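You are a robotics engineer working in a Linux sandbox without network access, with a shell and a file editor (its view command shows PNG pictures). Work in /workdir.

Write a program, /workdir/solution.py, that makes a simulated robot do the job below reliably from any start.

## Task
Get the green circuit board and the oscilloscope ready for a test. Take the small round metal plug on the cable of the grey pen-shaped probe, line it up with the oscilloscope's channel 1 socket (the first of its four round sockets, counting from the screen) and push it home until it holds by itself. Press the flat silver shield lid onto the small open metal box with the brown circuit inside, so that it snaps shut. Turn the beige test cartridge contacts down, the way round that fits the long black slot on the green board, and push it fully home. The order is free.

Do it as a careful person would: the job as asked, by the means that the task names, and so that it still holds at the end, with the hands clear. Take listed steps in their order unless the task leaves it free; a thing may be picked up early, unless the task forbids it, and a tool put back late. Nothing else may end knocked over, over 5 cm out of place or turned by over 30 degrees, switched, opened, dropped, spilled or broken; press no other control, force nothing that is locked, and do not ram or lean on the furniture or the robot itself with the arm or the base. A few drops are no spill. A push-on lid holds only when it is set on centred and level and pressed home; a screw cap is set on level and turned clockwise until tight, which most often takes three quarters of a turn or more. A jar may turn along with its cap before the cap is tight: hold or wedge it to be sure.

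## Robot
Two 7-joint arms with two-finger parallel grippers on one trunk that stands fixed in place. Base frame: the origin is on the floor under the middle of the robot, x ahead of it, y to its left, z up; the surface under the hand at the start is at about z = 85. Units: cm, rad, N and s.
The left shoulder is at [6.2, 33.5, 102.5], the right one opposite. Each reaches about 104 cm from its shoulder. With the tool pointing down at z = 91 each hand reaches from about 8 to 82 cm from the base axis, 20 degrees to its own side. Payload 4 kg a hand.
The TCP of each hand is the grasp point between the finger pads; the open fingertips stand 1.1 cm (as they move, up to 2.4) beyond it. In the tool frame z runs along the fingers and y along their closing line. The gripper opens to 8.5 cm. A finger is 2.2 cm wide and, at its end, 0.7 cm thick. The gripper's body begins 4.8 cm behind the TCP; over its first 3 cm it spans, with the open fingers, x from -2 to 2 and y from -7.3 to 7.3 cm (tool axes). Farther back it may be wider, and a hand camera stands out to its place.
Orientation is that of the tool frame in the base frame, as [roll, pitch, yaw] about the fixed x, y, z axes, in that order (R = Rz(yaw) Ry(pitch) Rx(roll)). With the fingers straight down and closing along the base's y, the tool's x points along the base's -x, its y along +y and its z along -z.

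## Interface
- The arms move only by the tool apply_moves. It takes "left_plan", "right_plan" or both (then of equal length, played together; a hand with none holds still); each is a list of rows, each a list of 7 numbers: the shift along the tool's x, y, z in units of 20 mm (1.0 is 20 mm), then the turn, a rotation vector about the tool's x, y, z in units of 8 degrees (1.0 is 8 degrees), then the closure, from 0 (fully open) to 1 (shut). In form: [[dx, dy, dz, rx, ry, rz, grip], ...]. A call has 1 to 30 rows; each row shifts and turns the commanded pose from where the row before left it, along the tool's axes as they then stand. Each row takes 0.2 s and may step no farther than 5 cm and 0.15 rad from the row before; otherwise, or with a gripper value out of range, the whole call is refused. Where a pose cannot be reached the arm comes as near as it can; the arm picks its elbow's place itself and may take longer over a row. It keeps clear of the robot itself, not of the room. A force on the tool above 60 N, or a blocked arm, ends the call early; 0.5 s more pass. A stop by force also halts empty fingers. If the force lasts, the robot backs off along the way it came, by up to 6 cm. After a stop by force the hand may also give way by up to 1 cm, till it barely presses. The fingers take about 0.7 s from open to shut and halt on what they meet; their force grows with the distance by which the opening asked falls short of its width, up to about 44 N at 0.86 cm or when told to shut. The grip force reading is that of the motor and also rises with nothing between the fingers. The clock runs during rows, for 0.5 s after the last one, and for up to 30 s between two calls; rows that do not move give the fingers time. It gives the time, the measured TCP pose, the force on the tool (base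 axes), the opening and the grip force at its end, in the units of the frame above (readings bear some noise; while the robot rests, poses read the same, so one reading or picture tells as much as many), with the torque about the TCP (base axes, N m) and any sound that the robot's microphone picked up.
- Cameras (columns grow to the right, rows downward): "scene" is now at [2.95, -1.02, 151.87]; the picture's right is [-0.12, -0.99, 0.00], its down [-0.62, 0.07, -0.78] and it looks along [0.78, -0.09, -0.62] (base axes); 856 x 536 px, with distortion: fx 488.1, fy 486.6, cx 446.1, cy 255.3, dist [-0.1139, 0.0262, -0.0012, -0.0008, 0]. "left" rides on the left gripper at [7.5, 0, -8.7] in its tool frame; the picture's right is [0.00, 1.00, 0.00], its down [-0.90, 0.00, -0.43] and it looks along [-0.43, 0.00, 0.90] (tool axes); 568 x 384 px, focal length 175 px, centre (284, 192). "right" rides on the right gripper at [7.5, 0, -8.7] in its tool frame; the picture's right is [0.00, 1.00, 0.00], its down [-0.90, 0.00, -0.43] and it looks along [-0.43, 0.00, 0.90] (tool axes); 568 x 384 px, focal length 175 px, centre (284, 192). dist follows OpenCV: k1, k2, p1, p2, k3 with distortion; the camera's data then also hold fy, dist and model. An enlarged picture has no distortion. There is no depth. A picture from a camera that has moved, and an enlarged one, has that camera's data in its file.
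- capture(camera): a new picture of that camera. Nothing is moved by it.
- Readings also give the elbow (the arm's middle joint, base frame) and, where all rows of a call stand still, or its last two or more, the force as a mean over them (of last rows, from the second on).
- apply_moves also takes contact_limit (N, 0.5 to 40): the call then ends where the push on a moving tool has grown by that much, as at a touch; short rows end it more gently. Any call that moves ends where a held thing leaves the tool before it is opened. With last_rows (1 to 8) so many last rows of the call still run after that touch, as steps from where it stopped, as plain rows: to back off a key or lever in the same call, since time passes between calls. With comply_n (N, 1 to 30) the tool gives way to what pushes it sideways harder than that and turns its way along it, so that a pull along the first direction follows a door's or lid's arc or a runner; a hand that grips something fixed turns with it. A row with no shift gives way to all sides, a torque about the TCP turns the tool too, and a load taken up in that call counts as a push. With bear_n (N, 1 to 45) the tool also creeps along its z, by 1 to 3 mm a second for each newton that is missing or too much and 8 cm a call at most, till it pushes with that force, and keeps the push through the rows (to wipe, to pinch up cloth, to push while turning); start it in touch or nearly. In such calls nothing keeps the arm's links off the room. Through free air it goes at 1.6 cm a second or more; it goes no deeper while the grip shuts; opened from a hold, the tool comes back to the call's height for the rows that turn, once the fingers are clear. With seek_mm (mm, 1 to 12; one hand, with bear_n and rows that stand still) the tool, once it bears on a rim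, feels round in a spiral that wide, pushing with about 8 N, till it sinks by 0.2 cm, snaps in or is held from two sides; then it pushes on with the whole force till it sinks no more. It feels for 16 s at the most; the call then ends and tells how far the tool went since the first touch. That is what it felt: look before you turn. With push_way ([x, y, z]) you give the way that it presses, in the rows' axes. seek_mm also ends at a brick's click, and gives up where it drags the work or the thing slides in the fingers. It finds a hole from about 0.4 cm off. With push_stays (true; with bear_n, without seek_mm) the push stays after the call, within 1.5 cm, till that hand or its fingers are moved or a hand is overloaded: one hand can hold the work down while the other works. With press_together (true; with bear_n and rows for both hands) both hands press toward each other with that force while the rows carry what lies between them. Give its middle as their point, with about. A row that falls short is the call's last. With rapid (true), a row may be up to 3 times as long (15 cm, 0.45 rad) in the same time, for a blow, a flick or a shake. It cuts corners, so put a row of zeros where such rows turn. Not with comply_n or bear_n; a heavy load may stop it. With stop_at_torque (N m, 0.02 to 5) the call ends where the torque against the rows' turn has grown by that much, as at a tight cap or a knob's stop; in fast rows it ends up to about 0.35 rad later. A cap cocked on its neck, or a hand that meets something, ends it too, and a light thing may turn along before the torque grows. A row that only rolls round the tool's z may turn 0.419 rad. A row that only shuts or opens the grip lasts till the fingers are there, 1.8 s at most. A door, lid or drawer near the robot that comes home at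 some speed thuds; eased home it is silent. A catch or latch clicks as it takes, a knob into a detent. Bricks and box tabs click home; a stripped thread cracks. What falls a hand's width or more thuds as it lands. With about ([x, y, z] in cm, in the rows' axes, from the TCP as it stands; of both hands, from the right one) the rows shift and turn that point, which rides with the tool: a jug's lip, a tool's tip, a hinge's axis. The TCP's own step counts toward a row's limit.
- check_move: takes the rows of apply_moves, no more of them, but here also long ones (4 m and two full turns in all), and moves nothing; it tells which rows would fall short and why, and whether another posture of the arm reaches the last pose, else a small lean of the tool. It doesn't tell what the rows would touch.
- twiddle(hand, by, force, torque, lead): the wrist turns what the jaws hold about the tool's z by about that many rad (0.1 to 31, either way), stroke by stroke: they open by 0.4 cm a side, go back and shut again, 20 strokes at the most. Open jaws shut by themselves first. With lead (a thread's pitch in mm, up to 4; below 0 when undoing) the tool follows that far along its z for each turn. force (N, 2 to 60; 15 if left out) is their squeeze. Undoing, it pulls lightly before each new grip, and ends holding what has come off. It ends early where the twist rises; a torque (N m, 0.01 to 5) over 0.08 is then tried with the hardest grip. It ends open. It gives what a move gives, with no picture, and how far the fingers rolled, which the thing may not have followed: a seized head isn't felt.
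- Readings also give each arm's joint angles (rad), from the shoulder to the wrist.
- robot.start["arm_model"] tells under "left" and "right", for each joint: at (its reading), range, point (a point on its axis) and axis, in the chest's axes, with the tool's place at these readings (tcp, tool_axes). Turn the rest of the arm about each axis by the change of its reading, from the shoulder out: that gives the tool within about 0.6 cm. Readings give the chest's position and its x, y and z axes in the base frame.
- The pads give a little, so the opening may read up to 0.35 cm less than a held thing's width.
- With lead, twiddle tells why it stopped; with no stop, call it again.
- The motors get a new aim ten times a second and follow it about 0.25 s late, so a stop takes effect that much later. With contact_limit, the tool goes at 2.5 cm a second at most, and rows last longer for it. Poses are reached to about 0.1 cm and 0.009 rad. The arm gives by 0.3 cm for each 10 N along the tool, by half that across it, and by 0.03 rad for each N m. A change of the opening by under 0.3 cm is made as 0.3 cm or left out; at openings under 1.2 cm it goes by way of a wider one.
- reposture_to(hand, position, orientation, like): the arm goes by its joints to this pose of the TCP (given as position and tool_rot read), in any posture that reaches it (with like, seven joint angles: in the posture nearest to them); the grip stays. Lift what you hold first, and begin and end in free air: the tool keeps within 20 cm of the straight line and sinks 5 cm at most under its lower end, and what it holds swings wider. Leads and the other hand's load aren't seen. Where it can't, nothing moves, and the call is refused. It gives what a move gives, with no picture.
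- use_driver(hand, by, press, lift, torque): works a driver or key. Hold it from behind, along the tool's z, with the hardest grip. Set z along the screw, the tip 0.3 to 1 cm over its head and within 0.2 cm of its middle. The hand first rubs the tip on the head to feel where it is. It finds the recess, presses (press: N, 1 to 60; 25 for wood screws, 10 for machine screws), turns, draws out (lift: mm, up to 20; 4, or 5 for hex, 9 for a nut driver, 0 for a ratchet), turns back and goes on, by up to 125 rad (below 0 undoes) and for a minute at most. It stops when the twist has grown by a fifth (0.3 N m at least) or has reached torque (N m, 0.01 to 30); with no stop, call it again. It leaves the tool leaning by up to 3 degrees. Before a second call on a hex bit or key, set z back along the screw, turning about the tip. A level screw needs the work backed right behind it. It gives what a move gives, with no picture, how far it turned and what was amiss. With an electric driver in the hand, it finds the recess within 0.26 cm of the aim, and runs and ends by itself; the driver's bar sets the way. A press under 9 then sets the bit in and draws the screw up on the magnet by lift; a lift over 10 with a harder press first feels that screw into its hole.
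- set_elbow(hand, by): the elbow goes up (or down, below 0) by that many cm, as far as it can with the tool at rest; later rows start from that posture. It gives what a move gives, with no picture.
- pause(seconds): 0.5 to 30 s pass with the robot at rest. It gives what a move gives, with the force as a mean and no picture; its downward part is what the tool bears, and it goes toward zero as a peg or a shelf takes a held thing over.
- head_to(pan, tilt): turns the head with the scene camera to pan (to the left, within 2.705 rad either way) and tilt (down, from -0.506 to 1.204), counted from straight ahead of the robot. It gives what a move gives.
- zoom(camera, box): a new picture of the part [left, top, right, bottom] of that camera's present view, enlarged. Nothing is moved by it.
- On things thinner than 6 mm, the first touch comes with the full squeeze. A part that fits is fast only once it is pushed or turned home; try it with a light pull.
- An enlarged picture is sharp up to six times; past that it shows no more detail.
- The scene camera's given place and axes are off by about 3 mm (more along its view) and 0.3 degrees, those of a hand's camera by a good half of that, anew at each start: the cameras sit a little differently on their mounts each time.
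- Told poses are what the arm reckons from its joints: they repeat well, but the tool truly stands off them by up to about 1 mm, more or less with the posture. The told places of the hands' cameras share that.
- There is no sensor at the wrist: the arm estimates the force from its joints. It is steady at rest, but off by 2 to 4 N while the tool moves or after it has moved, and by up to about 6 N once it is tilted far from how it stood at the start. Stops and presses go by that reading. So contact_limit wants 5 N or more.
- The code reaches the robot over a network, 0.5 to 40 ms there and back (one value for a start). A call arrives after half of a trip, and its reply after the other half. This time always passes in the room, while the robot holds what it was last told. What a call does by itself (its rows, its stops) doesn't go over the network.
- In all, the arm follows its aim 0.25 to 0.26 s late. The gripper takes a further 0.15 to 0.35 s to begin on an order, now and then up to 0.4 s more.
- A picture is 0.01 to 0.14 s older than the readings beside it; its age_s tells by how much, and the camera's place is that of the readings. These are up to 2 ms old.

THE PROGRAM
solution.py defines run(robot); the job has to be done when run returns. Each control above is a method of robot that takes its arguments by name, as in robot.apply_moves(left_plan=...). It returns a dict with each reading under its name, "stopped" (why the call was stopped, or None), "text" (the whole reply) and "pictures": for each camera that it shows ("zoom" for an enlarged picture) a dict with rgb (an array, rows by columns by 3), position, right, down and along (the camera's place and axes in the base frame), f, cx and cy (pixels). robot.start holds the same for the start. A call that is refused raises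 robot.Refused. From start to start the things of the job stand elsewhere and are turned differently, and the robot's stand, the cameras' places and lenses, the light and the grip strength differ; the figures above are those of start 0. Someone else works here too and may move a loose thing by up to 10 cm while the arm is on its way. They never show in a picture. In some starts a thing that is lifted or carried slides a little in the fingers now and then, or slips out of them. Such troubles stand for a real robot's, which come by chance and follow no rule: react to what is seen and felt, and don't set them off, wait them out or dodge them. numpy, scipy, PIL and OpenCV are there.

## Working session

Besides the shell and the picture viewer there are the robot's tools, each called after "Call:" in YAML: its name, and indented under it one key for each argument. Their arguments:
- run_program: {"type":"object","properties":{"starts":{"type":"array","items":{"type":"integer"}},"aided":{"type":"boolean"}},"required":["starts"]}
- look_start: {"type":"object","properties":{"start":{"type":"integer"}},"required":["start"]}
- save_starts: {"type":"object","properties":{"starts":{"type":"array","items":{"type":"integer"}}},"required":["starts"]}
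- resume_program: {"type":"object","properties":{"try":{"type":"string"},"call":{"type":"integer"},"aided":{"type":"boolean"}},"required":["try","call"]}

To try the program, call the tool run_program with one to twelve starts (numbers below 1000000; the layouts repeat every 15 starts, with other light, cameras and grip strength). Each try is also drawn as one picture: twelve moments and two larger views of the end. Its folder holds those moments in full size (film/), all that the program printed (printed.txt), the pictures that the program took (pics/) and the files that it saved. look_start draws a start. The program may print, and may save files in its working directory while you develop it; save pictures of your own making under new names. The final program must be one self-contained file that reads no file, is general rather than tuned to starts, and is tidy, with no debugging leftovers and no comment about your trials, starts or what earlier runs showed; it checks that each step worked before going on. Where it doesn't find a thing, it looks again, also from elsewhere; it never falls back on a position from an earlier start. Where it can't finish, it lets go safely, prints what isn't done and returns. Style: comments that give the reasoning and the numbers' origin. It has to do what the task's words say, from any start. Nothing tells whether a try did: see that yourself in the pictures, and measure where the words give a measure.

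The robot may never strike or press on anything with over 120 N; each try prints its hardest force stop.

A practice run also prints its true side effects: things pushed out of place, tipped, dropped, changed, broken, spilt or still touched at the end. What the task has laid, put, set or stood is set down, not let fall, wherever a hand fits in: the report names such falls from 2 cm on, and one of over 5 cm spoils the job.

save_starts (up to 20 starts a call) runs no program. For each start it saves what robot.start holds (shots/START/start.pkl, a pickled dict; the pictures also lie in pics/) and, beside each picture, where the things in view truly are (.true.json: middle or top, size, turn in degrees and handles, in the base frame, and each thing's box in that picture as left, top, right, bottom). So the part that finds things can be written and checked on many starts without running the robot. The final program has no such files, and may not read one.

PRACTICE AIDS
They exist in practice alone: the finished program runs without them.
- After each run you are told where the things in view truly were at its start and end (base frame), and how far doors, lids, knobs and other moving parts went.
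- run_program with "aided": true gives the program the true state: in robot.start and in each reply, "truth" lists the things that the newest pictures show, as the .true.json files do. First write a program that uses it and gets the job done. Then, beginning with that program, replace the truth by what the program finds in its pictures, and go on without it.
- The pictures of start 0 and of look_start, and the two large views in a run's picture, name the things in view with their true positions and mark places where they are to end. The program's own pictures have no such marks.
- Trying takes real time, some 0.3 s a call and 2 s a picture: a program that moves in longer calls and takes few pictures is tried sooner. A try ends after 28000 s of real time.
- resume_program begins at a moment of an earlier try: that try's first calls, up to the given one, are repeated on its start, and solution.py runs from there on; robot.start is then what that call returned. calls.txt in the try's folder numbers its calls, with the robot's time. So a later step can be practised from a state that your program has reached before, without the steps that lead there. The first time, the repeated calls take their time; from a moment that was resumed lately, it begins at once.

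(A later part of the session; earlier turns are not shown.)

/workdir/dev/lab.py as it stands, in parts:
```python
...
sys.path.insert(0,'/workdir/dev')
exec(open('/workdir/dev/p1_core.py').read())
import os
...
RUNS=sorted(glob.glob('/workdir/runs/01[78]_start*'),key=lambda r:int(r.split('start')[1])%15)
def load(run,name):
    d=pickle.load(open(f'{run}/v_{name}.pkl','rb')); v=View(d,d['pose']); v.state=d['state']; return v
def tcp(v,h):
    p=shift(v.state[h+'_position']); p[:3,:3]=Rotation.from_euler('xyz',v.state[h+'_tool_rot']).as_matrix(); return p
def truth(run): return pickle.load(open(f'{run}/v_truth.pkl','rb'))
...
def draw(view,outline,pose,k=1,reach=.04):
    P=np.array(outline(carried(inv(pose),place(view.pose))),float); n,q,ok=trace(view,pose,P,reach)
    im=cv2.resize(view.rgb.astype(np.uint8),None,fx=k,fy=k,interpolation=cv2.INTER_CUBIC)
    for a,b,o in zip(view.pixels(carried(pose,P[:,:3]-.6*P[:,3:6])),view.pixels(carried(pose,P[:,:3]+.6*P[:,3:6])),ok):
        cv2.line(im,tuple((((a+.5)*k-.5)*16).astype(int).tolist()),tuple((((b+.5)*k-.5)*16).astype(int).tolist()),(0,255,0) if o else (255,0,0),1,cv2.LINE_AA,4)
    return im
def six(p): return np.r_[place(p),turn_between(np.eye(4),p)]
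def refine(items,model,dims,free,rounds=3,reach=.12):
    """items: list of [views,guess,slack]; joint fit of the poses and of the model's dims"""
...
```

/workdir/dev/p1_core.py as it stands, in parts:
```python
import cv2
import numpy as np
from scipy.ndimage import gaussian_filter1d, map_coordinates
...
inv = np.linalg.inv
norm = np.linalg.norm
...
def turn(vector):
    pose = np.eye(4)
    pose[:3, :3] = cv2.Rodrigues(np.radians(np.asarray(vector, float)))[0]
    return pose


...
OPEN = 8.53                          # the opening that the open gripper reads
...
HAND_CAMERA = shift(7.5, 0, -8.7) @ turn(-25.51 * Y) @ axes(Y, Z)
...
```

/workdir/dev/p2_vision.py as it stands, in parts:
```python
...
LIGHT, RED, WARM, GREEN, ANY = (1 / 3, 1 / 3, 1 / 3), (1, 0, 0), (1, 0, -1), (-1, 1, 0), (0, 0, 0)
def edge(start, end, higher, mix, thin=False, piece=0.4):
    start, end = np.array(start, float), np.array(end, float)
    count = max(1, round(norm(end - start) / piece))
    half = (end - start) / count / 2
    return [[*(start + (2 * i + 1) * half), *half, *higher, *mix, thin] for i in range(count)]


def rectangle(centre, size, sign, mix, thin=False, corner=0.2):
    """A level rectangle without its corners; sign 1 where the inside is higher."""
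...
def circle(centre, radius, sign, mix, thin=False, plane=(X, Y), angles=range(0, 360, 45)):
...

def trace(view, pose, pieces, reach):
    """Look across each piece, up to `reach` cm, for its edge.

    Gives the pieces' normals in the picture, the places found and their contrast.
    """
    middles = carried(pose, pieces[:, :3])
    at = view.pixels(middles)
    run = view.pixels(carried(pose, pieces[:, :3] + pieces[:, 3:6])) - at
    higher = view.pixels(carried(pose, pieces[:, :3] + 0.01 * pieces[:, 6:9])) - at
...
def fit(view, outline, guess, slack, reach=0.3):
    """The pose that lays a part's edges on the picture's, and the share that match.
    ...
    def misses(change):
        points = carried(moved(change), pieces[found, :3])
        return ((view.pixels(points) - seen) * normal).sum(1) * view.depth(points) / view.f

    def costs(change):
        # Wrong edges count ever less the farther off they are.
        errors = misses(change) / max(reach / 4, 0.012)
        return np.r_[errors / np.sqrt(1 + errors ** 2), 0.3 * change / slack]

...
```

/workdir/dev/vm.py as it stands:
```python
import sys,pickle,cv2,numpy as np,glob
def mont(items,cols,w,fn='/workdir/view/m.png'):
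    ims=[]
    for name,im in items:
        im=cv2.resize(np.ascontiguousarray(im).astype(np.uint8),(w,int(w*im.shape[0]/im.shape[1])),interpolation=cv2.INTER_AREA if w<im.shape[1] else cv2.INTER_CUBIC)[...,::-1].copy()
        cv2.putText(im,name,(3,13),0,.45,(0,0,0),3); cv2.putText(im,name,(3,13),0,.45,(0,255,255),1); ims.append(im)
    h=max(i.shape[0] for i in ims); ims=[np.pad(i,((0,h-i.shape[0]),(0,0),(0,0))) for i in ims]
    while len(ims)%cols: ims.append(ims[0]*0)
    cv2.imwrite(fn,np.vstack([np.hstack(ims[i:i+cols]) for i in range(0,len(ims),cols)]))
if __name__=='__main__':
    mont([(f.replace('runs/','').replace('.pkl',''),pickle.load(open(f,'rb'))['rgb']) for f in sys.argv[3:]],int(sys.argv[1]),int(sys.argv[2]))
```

View /workdir/view/m.png

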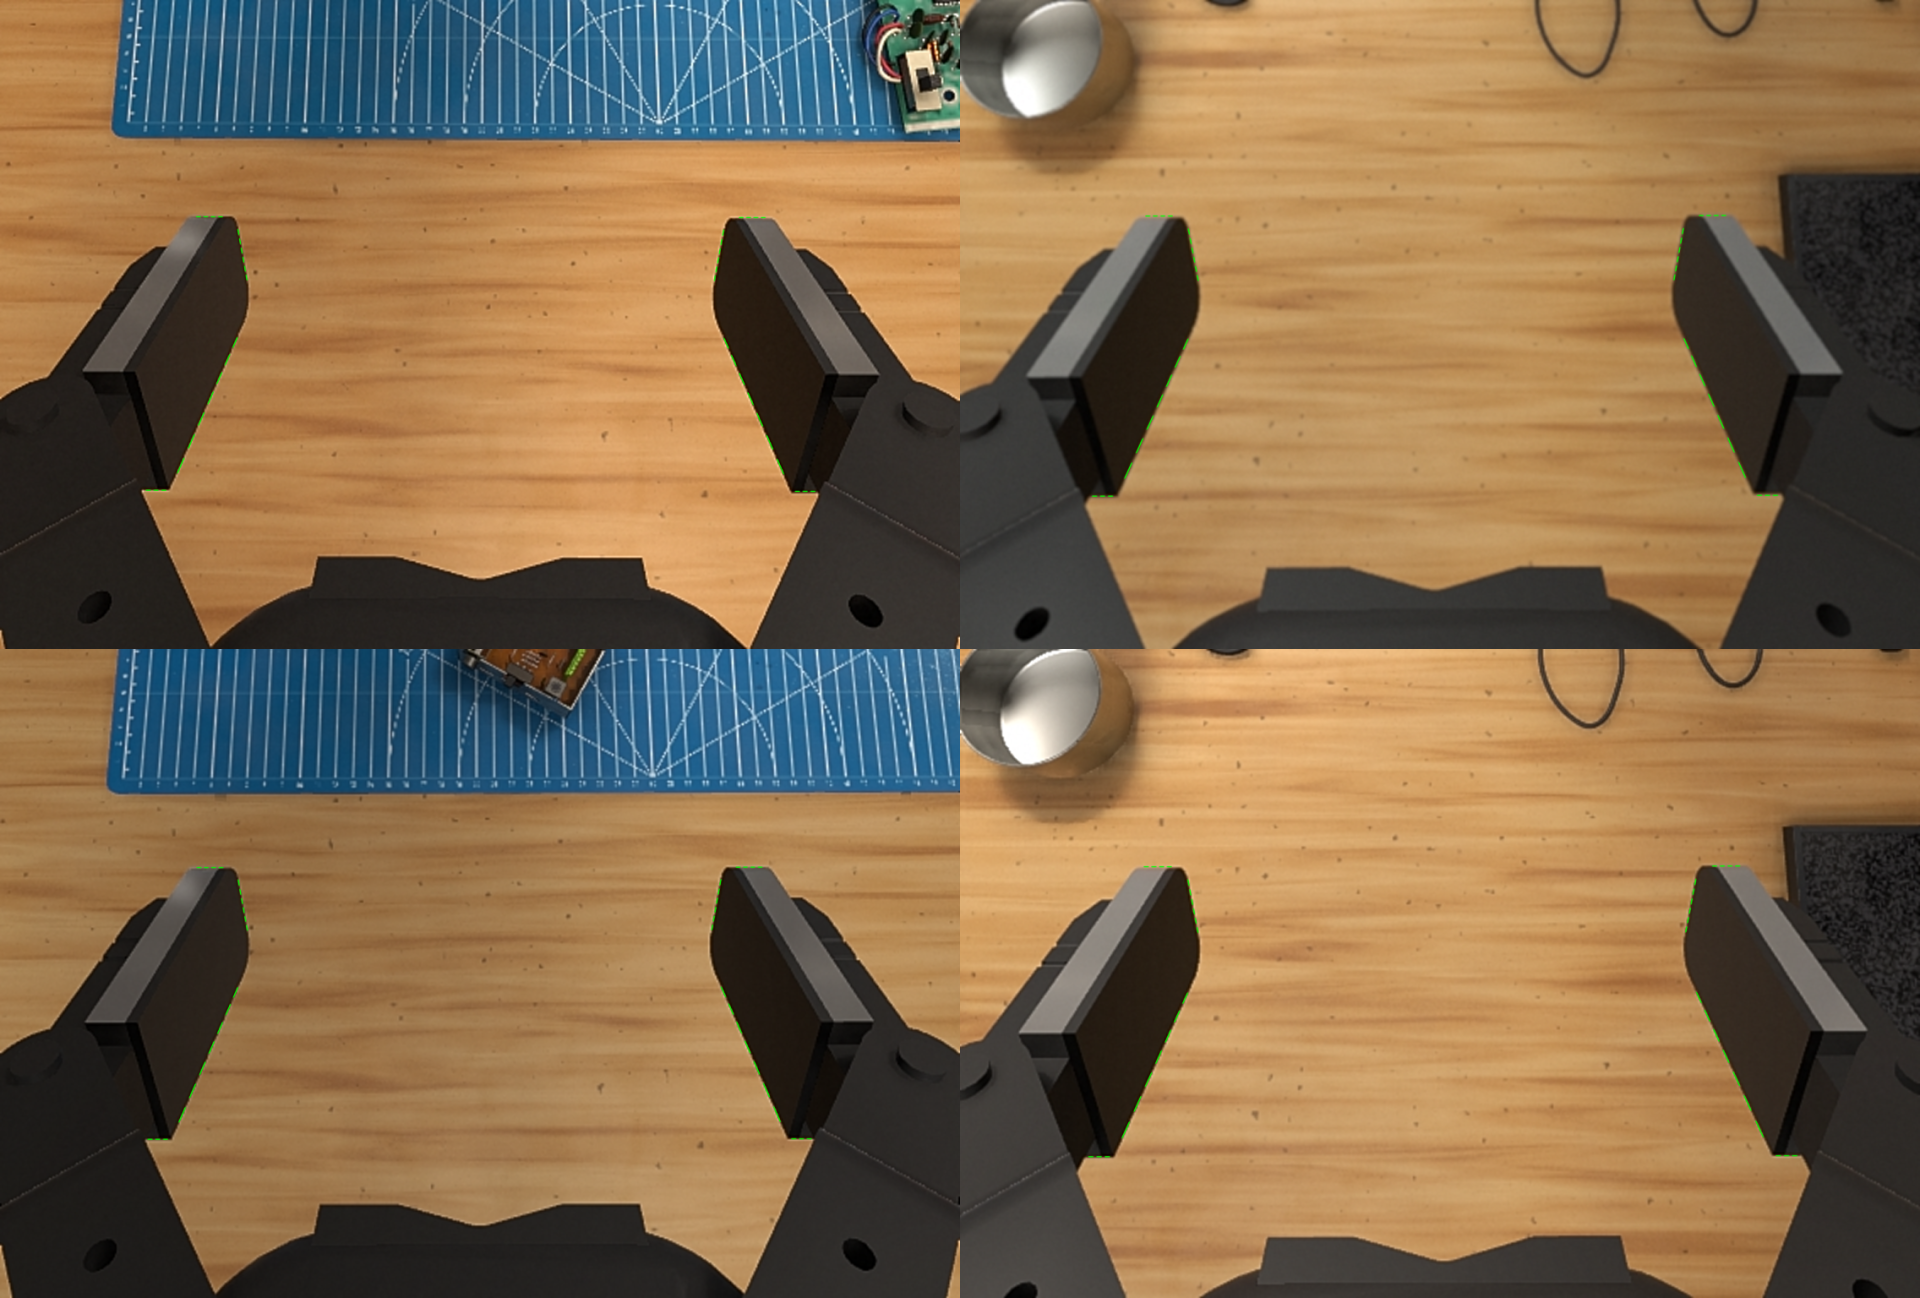

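```bash
cd /workdir; cat >> dev/p2_vision.py <<'EOF'


# The parts' edges. All sizes were measured from close pictures of the parts.

def finger_edges(eye):
    """The open pads against the bench, in the tool's frame."""
    pieces = []
    for side in (Y, -Y):
        face = side * OPEN / 2
        pieces += edge(face + (-1.11, 0, -2.4), face + (-1.11, 0, 0.4), -X, RED)
        pieces += edge(face + (-0.6, 0, 1.14), face + (0.6, 0, 1.14), Z, RED, piece=0.2)
        for corner, out, mix in (((1.0, 0, 0.92), Z, WARM), ((-1.11, 0, -2.59), -Z, RED)):
            pieces += edge(face + corner + 0.05 * side, face + corner + 0.45 * side, out, mix, piece=0.1)
    return pieces
EOF
cat >> dev/lab.py <<'EOF'
_C={}
def cal(run,h):
    if (run,h) not in _C:
        v=load(run,'fingers_'+h); v.pose=HAND_CAMERA; p,q=fit(v,finger_edges,np.eye(4),[.3,.3,.3,.01,.01,.01],.6); p,q=fit(v,finger_edges,p,[.3,.3,.3,.01,.01,.01],.3); _C[run,h]=inv(p)@HAND_CAMERA
    return _C[run,h]
def cview(run,name):
    h='left' if name[:3] in('lid','box','car') else 'right'; v=load(run,name); v.pose=tcp(v,h)@cal(run,h); v.tcp=tcp(v,h); return v
FLAT=[1,1,.3,.2,.2,10]
EOF
cat > dev/f2.py <<'EOF'
exec(open('/workdir/dev/lab.py').read())
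def lid(eye,L=7.33,W=5.61,au=1.19,av=-1.8,bu=0,bv=1.8,r=.2):
    return rectangle((0,0,0),(L,W),1,RED)+circle((au,av,0),r,-1,RED)+circle((bu,bv,0),r,-1,RED)
def box(eye,L=7.11,W=5.37):
    return rectangle((0,0,0),(L,W),1,LIGHT,True)
def cart(eye,wx=.85,wl=1.38,ww=5.2,lx=-1.45,ll=2.0,lw=6.02,L=5.7,W=7.15,tip=4.25,cw=3.25,zb=0.4,zc=.08):
    return (rectangle((wx,0,.68),(wl,ww),-1,LIGHT)+rectangle((lx,0,.68),(ll,lw),1,(0,0,1))+rectangle((0,0,zb),(L,W),1,WARM,corner=.4))
for name,model,dims,free,pre in (('lid',lid,dict(L=7.33,W=5.61,au=1.19,av=-1.8,bu=0,bv=1.8,r=.2),'L W au av bu bv r',turn(90*Z)),('box',box,dict(L=7.11,W=5.37),'L W',np.eye(4)),
   ('cart',cart,dict(wx=.85,wl=1.38,ww=5.2,lx=-1.45,ll=2.0,lw=6.02,L=5.7,W=7.15,zb=.4),'wx wl ww lx ll lw L W zb',np.eye(4))):
    items=[]
    for r in RUNS:
        if name=='box' and r.endswith('t8'): continue
        vs=[cview(r,name+'_a'),cview(r,name+'_b')]; g=truth(r)[name]@pre; out=[]
        for v in vs:
            p,q=fit(v,model,g,FLAT,.4); out.append(np.r_[six(inv(g)@p)[[0,1,2,5]],q])
        print(name,r[-10:],*out); items.append([vs,p,[1,1,1,.2,.2,10],g])
    d,ps=refine([i[:3] for i in items],model,dims,free.split())
    S=np.array([six(inv(i[3])@p) for i,p in zip(items,ps)]); print(S.mean(0),S.std(0))
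    mont([('',draw(v,lambda e:model(e,**d),p,2)) for it,p in list(zip(items,ps))[1:3] for v in it[0]],2,960,f'view/{name}.png')
EOF
python3 dev/f2.py
```

```text
lid 18_start15 [ 0.085 -0.087  0.197 -0.126  1.   ] [ 0.113 -0.079  0.182 -0.107  1.   ]
lid 18_start16 [ 0.231  0.092 -0.107  0.108  1.   ] [ 0.253  0.033 -0.187  0.151  1.   ]
lid 18_start17 [ 0.087  0.017  0.092 -0.103  0.974] [ 0.084 -0.014  0.024 -0.08   1.   ]
lid 017_start3 [ 0.049 -0.008  0.026 -0.117  1.   ] [ 0.079 -0.03   0.008 -0.012  1.   ]
lid 017_start4 [ 0.005 -0.083  0.178 -0.023  1.   ] [ 0.031 -0.08   0.131 -0.027  1.   ]
lid 18_start20 [ 0.174 -0.034  0.101  0.022  0.961] [ 0.186 -0.066  0.09   0.065  1.   ]
lid 18_start21 [ 0.095  0.03   0.117 -0.158  1.   ] [ 0.089  0.025 -0.051 -0.205  1.   ]
lid 18_start22 [0.011 0.064 0.026 0.209 1.   ] [ 0.032  0.049 -0.014  0.267  1.   ]
lid 017_start8 [ 0.117 -0.014  0.031 -0.133  1.   ] [ 0.113 -0.035  0.025 -0.066  1.   ]
lid 18_start24 [ 0.052  0.054 -0.001 -0.066  1.   ] [ 0.057  0.02  -0.021  0.022  1.   ]
lid 17_start10 [ 0.025  0.011 -0.009 -0.207  1.   ] [ 0.028 -0.026  0.035 -0.201  1.   ]
lid 18_start26 [ 0.154 -0.032  0.089 -0.063  1.   ] [ 0.129 -0.019  0.01  -0.081  1.   ]
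lid 18_start27 [ 0.048  0.018  0.03  -0.19   1.   ] [ 0.085 -0.018  0.023 -0.061  1.   ]
lid 18_start28 [ 0.091 -0.006  0.061 -0.041  1.   ] [ 0.079 -0.026  0.054 -0.082  1.   ]
lid 18_start29 [ 0.071 -0.003  0.019  0.015  1.   ] [0.059 0.016 0.006 0.019 1.   ]
{'L': 7.361, 'W': 5.618, 'au': 1.192, 'av': -1.802, 'bu': -0.008, 'bv': 1.797, 'r': 0.2} med 0.004 n 2275
[ 0.092  0.003 -0.016 -0.011 -0.033 -0.052] [0.062 0.044 0.095 0.317 0.076 0.116]
box 18_start15 [0.023 0.357 0.17  0.378 0.897] [0.023 0.357 0.167 0.348 0.914]
box 18_start16 [-0.083  0.086 -0.113  0.267  0.931] [-0.079  0.094 -0.108  0.272  0.948]
box 18_start17 [ 0.002  0.012 -0.034 -0.306  0.448] [ 0.026  0.351 -0.027 -0.326  0.914]
box 017_start3 [ 0.02   0.277  0.008 -0.403  0.897] [ 0.006  0.298  0.012 -0.307  0.948]
box 017_start4 [ 0.011  0.234  0.072 -0.344  0.914] [ 0.015  0.232  0.075 -0.326  0.897]
box 18_start20 [-0.056  0.216  0.009 -0.215  0.931] [-0.046  0.216  0.014 -0.276  0.966]
box 18_start21 [-0.011 -0.011 -0.013  0.011  0.431] [-0.012 -0.08  -0.014  0.023  0.534]
box 18_start22 [-0.005 -0.018 -0.05   0.008  0.466] [-0.011 -0.056 -0.011 -0.01   0.5  ]
box 18_start24 [-0.054  0.322 -0.063  0.34   0.914] [-0.053  0.318 -0.063  0.324  0.897]
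box 17_start10 [ 0.056  0.286  0.001 -0.315  0.948] [ 0.057  0.284 -0.011 -0.344  0.948]
box 18_start26 [ 0.001  0.295  0.029 -0.009  0.931] [ 0.006  0.294  0.028 -0.055  0.966]
box 18_start27 [-0.039  0.263 -0.03  -0.365  0.862] [-0.039  0.263 -0.033 -0.384  0.897]
box 18_start28 [ 0.039  0.293  0.017 -0.005  0.931] [ 0.04   0.296  0.008 -0.022  0.948]
box 18_start29 [ 0.025  0.289 -0.015  0.318  0.862] [ 0.025  0.29  -0.013  0.315  0.879]
{'L': 4.986, 'W': 3.762} med 0.0016 n 971
[-0.004  0.019  4.39   0.072  0.155 -0.046] [0.049 0.451 0.092 0.152 0.271 0.27 ]
cart 18_start15 [ 0.012  0.157  0.422 -0.145  0.7  ] [ 0.09   0.153  0.272 -0.096  0.717]
cart 18_start16 [-0.135  0.28   0.04   0.265  0.717] [-0.078  0.324 -0.133  0.196  0.717]
cart 18_start17 [-0.03   0.103  0.305 -0.123  0.6  ] [-0.005  0.139  0.211 -0.055  0.75 ]
cart 017_start3 [-0.026  0.065  0.237 -0.13   0.7  ] [ 0.024  0.041  0.102 -0.128  0.717]
cart 017_start4 [0.025 0.036 0.448 0.012 0.675] [0.064 0.096 0.234 0.053 0.717]
cart 18_start20 [-0.021  0.273  0.362 -0.034  0.6  ] [0.017 0.261 0.277 0.055 0.675]
cart 18_start21 [-0.11   0.127  0.23  -0.095  0.633] [-0.024  0.099  0.161 -0.064  0.758]
cart 18_start22 [-0.1   -0.04   0.19   0.039  0.7  ] [-0.034  0.003  0.031  0.012  0.717]
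cart 017_start8 [-0.03   0.216  0.248 -0.077  0.717] [0.026 0.174 0.147 0.005 0.717]
cart 18_start24 [-0.051  0.072  0.227  0.052  0.6  ] [-0.027  0.04   0.159 -0.083  0.692]
cart 17_start10 [-0.023  0.058  0.189 -0.204  0.733] [0.011 0.084 0.097 0.017 0.717]
cart 18_start26 [-0.043  0.138  0.246  0.109  0.717] [0.016 0.167 0.109 0.033 0.717]
cart 18_start27 [-0.048  0.081  0.247 -0.147  0.7  ] [ 0.013  0.105  0.085 -0.141  0.717]
cart 18_start28 [-0.017  0.089  0.259 -0.249  0.683] [ 0.019  0.116  0.088 -0.059  0.717]
cart 18_start29 [-0.038  0.043  0.237 -0.072  0.7  ] [ 0.012  0.007  0.038 -0.084  0.717]
{'wx': 0.796, 'wl': 1.376, 'ww': 5.178, 'lx': -1.505, 'll': 2.002, 'lw': 5.997, 'L': 5.831, 'W': 7.228, 'zb': 0.405} med 0.0047 n 3598
[ 0.069  0.106  0.043  0.021 -0.079 -0.019] [0.04  0.082 0.088 0.258 0.378 0.085]
```

```bash
cd /workdir; python3 - <<'EOF'
exec(open('/workdir/dev/lab.py').read())
a=cv2.imread('view/cart.png')[:648]
L=lambda f: pickle.load(open(f,'rb'))['rgb']
mont([('a',a[:,:960,::-1]),('b',a[:,960:,::-1]),('ho3_r',L('runs/012_start0/x_ho3_r.pkl')),('ar',L('runs/013_start0/x_ar.pkl')),('e',L('runs/013_start0/x_e.pkl')),('plug_b',load(RUNS[2],'plug_b').rgb)],2,960)
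EOF
```

```text
(no output)
```

View /workdir/view/m.png

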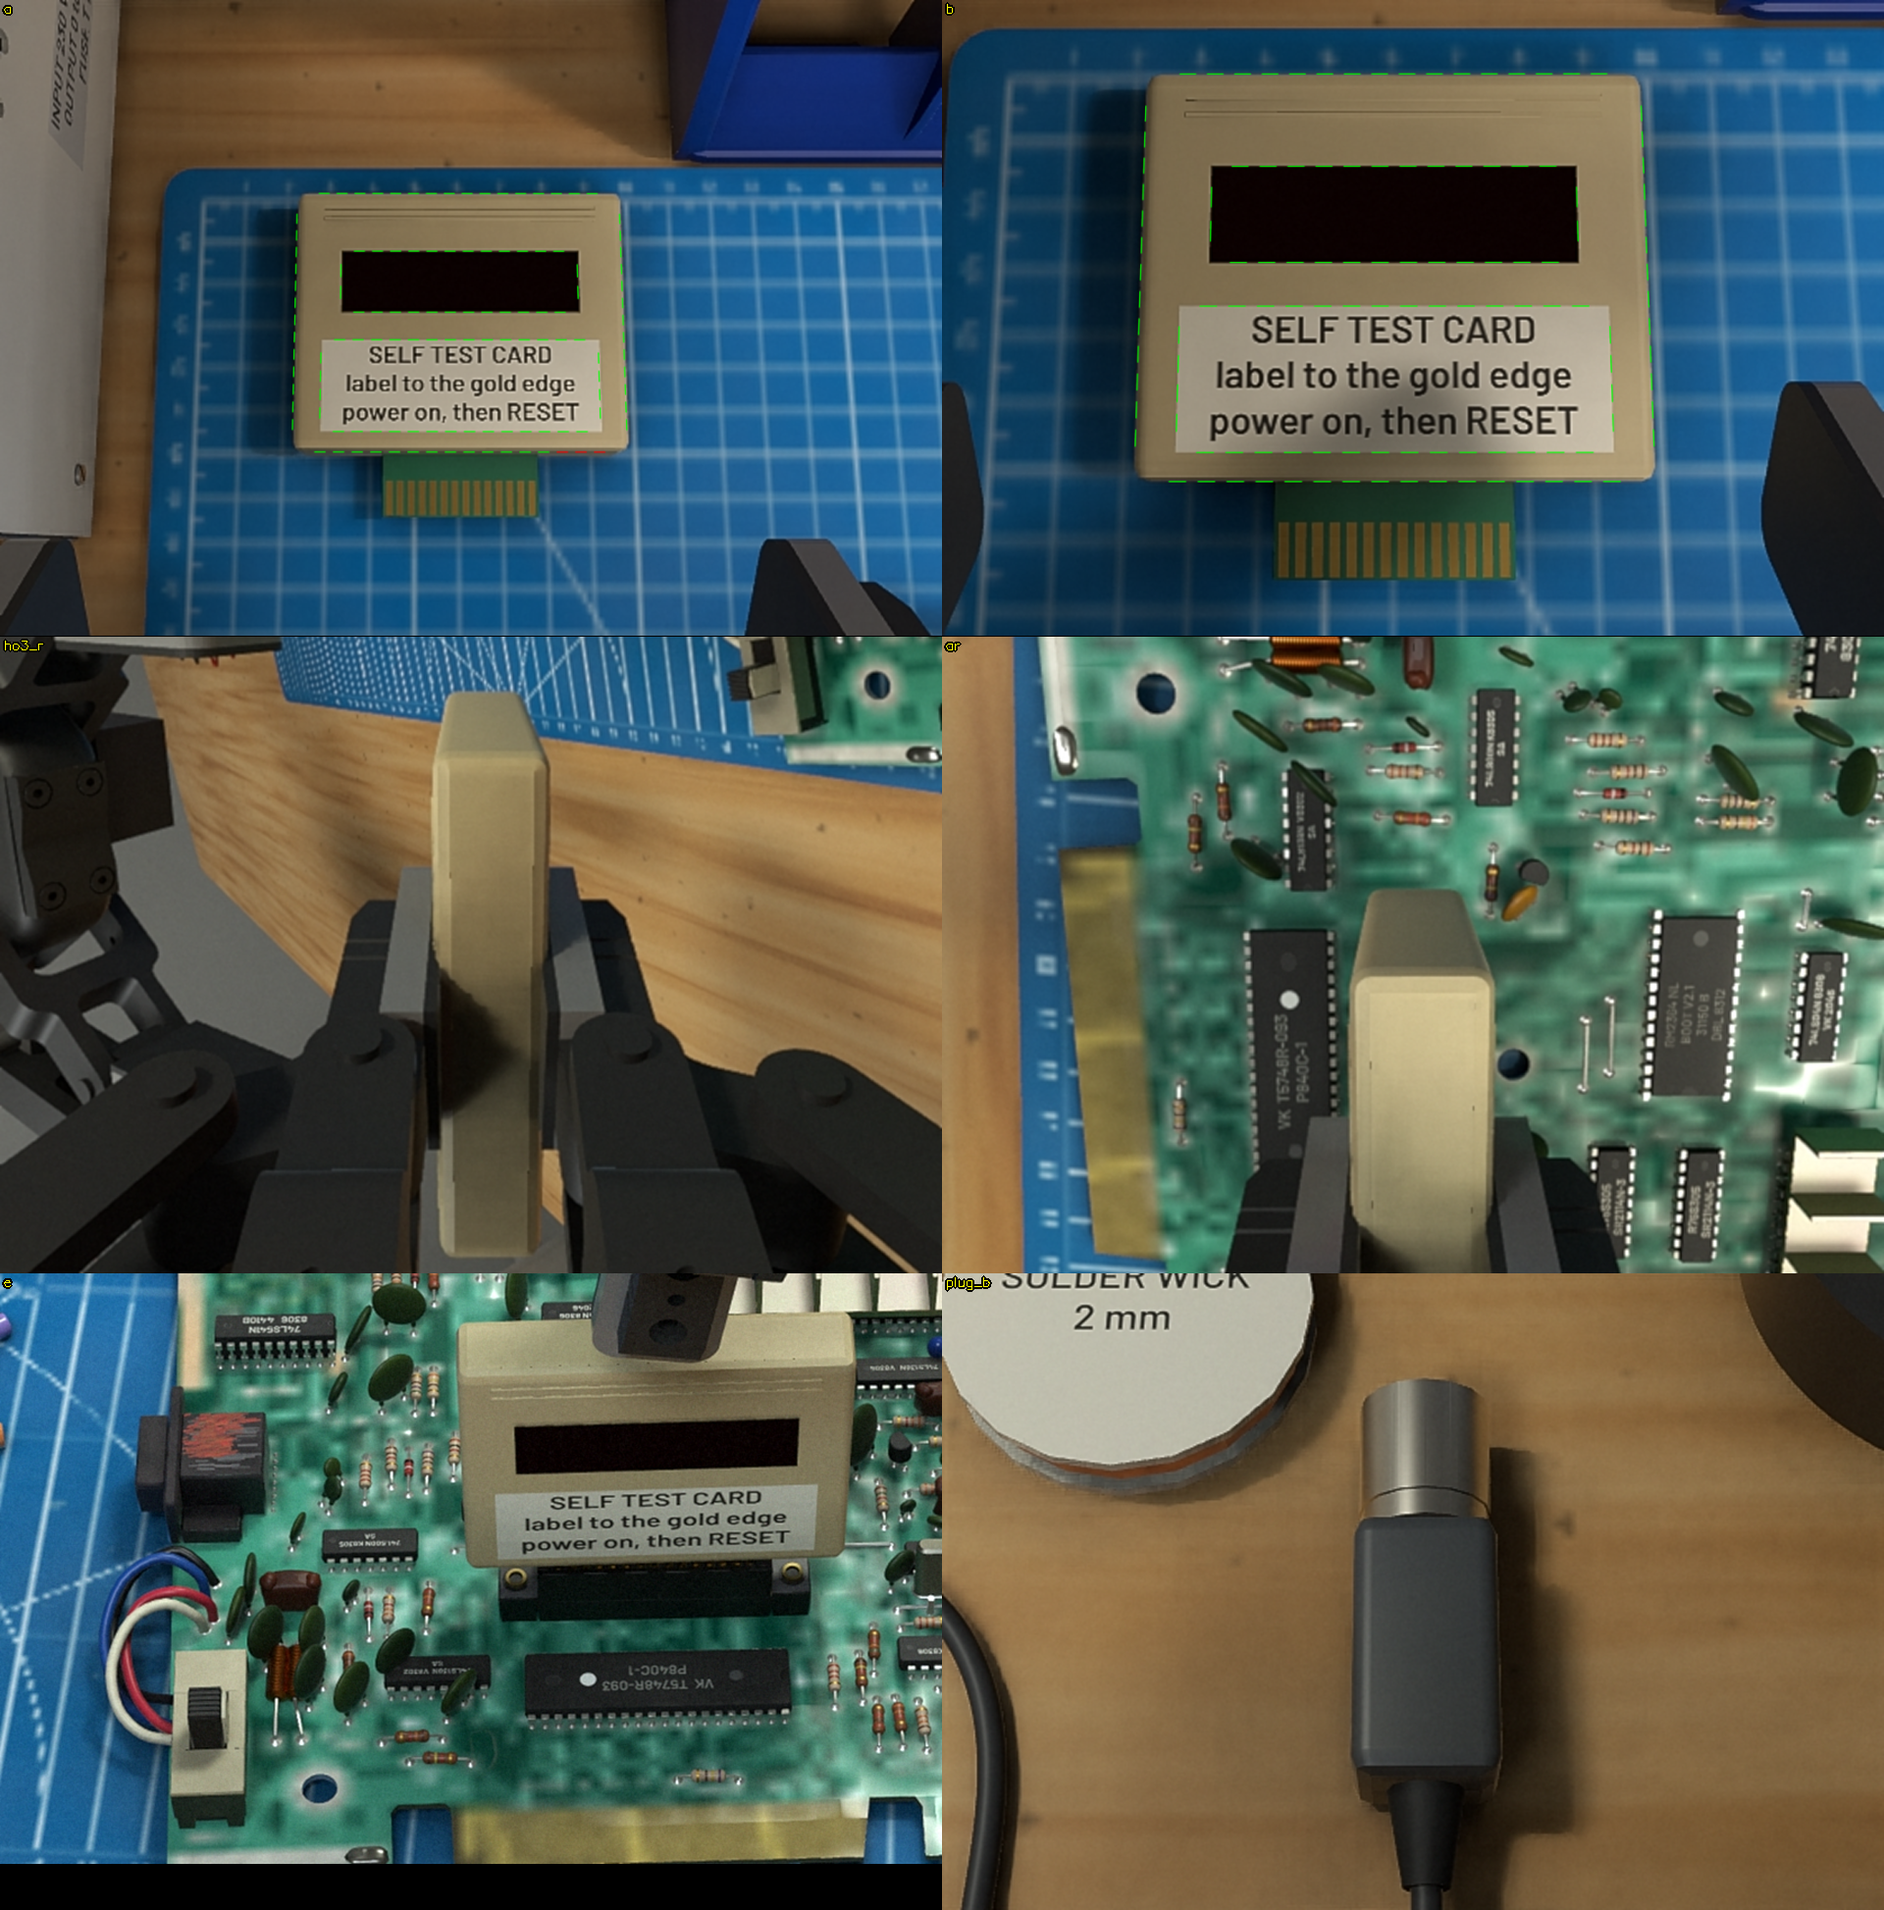

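```bash
cd /workdir; python3 - <<'EOF'
s=open('dev/p2_vision.py').read()
s=s.replace('''def trace(view''','''def rod(eye, start, end, radius, sign, mix, facing=()):
    """The two outlines of a round rod, or those whose normals lean every way of `facing`."""
    along = (end - start) / norm(end - start)
    toward = np.cross(np.cross(along, eye - start), along)
    cosine = min(radius / norm(toward), 1)
    toward /= norm(toward)
    pieces = []
    for side in (1, -1):
        out = cosine * toward + side * np.sqrt(1 - cosine ** 2) * np.cross(along, toward)
        if all(out @ way > 0 for way in facing):
            pieces += edge(start + radius * out, end + radius * out, -sign * out, mix)
    return pieces


def block(eye, centre, size, radius, sign, mix, runs=(X, Y, Z)):
    """The outline of a block whose edges are rounded, so each is a quarter of a rod."""
    core = np.array(size) / 2 - radius
    pieces = []
    for along in runs:
        first = np.roll(along, 1)
        for facing in itertools.product((first, -first), (np.roll(first, 1), -np.roll(first, 1))):
            middle = centre + sum(facing) * core
            pieces += rod(eye, middle - along * core, middle + along * core, radius, sign, mix, facing)
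    return pieces


def trace(view''',1)
s=s.replace("errors = misses(change) / max(reach / 4, 0.012)","errors = misses(change) / (reach / 2.5)")
open('dev/p2_vision.py','w').write(s)
s=open('dev/p1_core.py').read()
s=s.replace("import cv2\n","import itertools\n\nimport cv2\n",1)
open('dev/p1_core.py','w').write(s)
EOF
cat > dev/f3.py <<'EOF'
exec(open('/workdir/dev/lab.py').read())
def cart(eye,wx=.8,wl=1.38,ww=5.18,lx=-1.5,ll=2.0,lw=6.0,L=5.8,W=7.2,T=1.4,r=.28,tip=4.3,cw=3.25):
    P=rectangle((wx,0,.7),(wl,ww),-1,LIGHT)+rectangle((lx,0,.7),(ll,lw),1,(0,0,1))+block(eye,(0,0,0),(L,W,T),r,1,RED)
    P+=edge((-tip,-1.5,.08),(-tip,1.5,.08),X,RED)
    for s in (1,-1): P+=edge((-4.1,s*cw/2,.08),(-3.1,s*cw/2,.08),-s*Y,(0,1,-1))
    return P
def slot(eye,L=4.45,W=.88,H=1.49,sep=5.356,dz=.65,r=.166,ear=3.0,icx=-2.2,icy=0,icz=-1.0):
    P=block(eye,(0,0,-H/2),(W,L,H),.02,-1,GREEN,runs=(Y,))
    for s in (1,-1): P+=circle((0,s*sep/2,-dz),r,1,RED,True)+edge((-.3,s*ear,-dz),(.3,s*ear,-dz),s*Y,GREEN,piece=.2)
    return P
def sock(eye,pitch=3.4,r1=.23,r2=.085,r3=.835,back=1.53,tube=.48,dx=0):
    P=[]
    for i in range(4):
        c=-i*pitch*Y
        P+=circle(c+dx*X,r1,1,LIGHT,plane=(Y,Z))+circle(c+back*X,r3,1,ANY,plane=(Y,Z),angles=range(0,181,20))+rod(eye,c+.1*X,c+.9*X,tube,1,ANY)
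    return P
def plug(eye,L=2.73,W=1.46,r=.15,R=.71,tip=3.0,gr=1.75):
    return block(eye,(0,0,0),(L,W,W),r,-1,RED,runs=(X,))+rod(eye,1.5*X,2.9*X,R,1,ANY)+circle(tip*X,R,1,ANY,plane=(Y,Z),angles=range(30,151,15))+circle(gr*X,R,1,(-1/3,-1/3,-1/3),True,plane=(Y,Z),angles=range(45,136,15))+edge((-L/2,-.6,W/2-r),(-L/2,.6,W/2-r),X,ANY)
import inspect
for name,model,free,views in (('cart',cart,'wx wl lx ll lw L W r tip cw','ab'),('slot',slot,'W r ear','ab'),('sock',sock,'r1 r3 back tube','abc'),('plug',plug,'L W R gr','ab')):
    if len(sys.argv)>1 and name not in sys.argv: continue
    dims={k:p.default for k,p in inspect.signature(model).parameters.items() if k!='eye'}
    items=[]
    for r in RUNS:
        vs=[cview(r,name+'_'+k) for k in views]; g=truth(r)[name]; out=[]
        for v in vs:
            p,q=fit(v,model,g,FLAT,.3); out.append(np.r_[six(inv(g)@p)[[0,1,2,5]],q])
        print(name,r[-10:],*out); items.append([vs,p,[1,1,1,.2,.2,10],g])
    d,ps=refine([i[:3] for i in items],model,dims,free.split())
    S=np.array([six(inv(i[3])@p) for i,p in zip(items,ps)]); print(S.mean(0),S.std(0))
    mont([('',draw(v,lambda e:model(e,**d),p,2)) for it,p in list(zip(items,ps))[3:5] for v in it[0][-2:]],2,960,f'view/{name}.png')
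EOF
time python3 dev/f3.py slot sock
```

```text
slot 18_start15 [ 0.073  0.073  0.004 -1.486  1.   ] [ 0.065  0.075  0.006 -1.504  1.   ]
slot 18_start16 [ 0.117 -0.002  0.058 -0.939  1.   ] [ 0.132 -0.005  0.041 -0.974  1.   ]
slot 18_start17 [ 0.068  0.059  0.019 -0.852  1.   ] [ 0.068  0.063  0.024 -0.914  1.   ]
slot 017_start3 [ 0.019  0.039  0.011 -1.003  1.   ] [ 0.014  0.045  0.007 -1.005  1.   ]
slot 017_start4 [-0.051  0.13   0.055 -0.971  0.932] [-0.046  0.128  0.039 -0.91   1.   ]
slot 18_start20 [ 0.094  0.052  0.051 -1.026  1.   ] [ 0.089  0.059  0.042 -1.048  1.   ]
slot 18_start21 [ 0.062  0.045  0.066 -0.944  1.   ] [ 0.061  0.046  0.055 -0.976  1.   ]
slot 18_start22 [ 0.024  0.134 -0.023 -0.947  0.955] [ 0.022  0.144 -0.008 -0.939  1.   ]
slot 017_start8 [ 0.024  0.096 -0.008 -0.925  1.   ] [ 0.026  0.097 -0.014 -0.949  1.   ]
slot 18_start24 [ 0.03   0.068  0.035 -0.782  1.   ] [ 0.02   0.053  0.01  -0.855  1.   ]
slot 17_start10 [ 0.058  0.053  0.009 -0.96   1.   ] [ 0.058  0.059  0.004 -1.004  1.   ]
slot 18_start26 [ 0.035  0.027 -0.011 -1.058  1.   ] [ 0.033  0.033 -0.009 -1.081  1.   ]
slot 18_start27 [-0.035  0.099 -0.054 -0.807  1.   ] [-0.067  0.097 -0.087 -0.867  1.   ]
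slot 18_start28 [ 0.016  0.147  0.035 -1.588  0.977] [ 0.017  0.153 -0.007 -1.504  1.   ]
slot 18_start29 [ 0.029  0.125 -0.022 -1.308  0.977] [ 0.018  0.143 -0.066 -1.328  1.   ]
{'L': 4.45, 'W': 0.884, 'H': 1.49, 'sep': 5.356, 'dz': 0.65, 'r': 0.166, 'ear': 2.992, 'icx': -2.2, 'icy': 0.0, 'icz': -1.0} med 0.0032 n 1319
[ 0.035  0.078  0.02   0.045  0.113 -1.056] [0.047 0.044 0.04  0.178 0.114 0.217]
sock 18_start15 [-0.08  -0.046 -0.143  0.28   0.909] [-0.063 -0.042 -0.121  0.305  0.955] [-0.072 -0.05  -0.101  0.59   0.511]
sock 18_start16 [-0.069  0.001  0.04   0.404  0.955] [-0.093  0.025 -0.015  0.428  0.92 ] [-0.091  0.011 -0.016  0.735  0.5  ]
sock 18_start17 [-0.153 -0.007 -0.094  0.323  0.955] [-0.146 -0.018 -0.052  0.356  0.909] [-0.163 -0.028 -0.026  0.879  0.5  ]
sock 017_start3 [-0.154 -0.018 -0.103  0.317  0.909] [-0.141  0.016 -0.092  0.4    0.943] [-0.145  0.002 -0.105  0.804  0.534]
sock 017_start4 [-0.085 -0.093  0.001  0.241  0.943] [-0.068 -0.065 -0.036  0.356  0.932] [-0.086 -0.059 -0.029  0.723  0.511]
sock 18_start20 [-0.096  0.017  0.016  0.36   0.977] [-0.108  0.017  0.021  0.337  0.932] [-0.104 -0.003  0.002  0.731  0.511]
sock 18_start21 [-0.1   -0.109 -0.067  0.391  0.909] [-0.126 -0.016  0.034  0.482  0.909] [-0.144 -0.021  0.056  0.633  0.489]
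sock 18_start22 [-0.175  0.025 -0.104  0.474  0.932] [-0.165  0.057 -0.117  0.347  0.932] [-0.174  0.047 -0.108  0.734  0.523]
sock 017_start8 [-0.148 -0.031 -0.062  0.34   0.909] [-0.161  0.021 -0.078  0.453  0.909] [-0.151  0.009 -0.088  0.923  0.545]
sock 18_start24 [-0.157  0.    -0.151 -0.077  0.909] [-0.17   0.029 -0.117  0.31   0.943] [-0.177  0.009 -0.112  0.728  0.523]
sock 17_start10 [-0.098 -0.006 -0.093  0.378  0.909] [-0.137 -0.001 -0.039  0.454  0.943] [-0.143 -0.003 -0.028  0.805  0.511]
sock 18_start26 [-0.158 -0.029 -0.136  0.123  0.909] [-0.154 -0.013 -0.093 -0.005  0.943] [-0.163 -0.023 -0.084  0.515  0.5  ]
sock 18_start27 [-0.542  0.228  0.756  0.718  0.352] [-0.185  0.047 -0.167  0.335  0.966] [-0.199  0.039 -0.148  0.76   0.523]
sock 18_start28 [-0.093 -0.158 -0.012  0.113  0.909] [-0.107  0.012 -0.054  0.241  0.943] [-0.11  -0.002 -0.059  0.512  0.5  ]
sock 18_start29 [-0.167  0.011 -0.053  0.332  0.955] [-0.149  0.013 -0.074  0.18   0.943] [-0.155 -0.014 -0.072  0.712  0.557]
{'pitch': 3.4, 'r1': 0.231, 'r2': 0.085, 'r3': 0.851, 'back': 1.55, 'tube': 0.483, 'dx': 0.0} med 0.0066 n 3267
[-0.075 -0.004 -0.168 -0.682 -0.44  -0.038] [0.038 0.03  0.061 0.163 0.132 0.121]
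real	0m22.055s
user	0m21.856s
sys	0m0.245s
```

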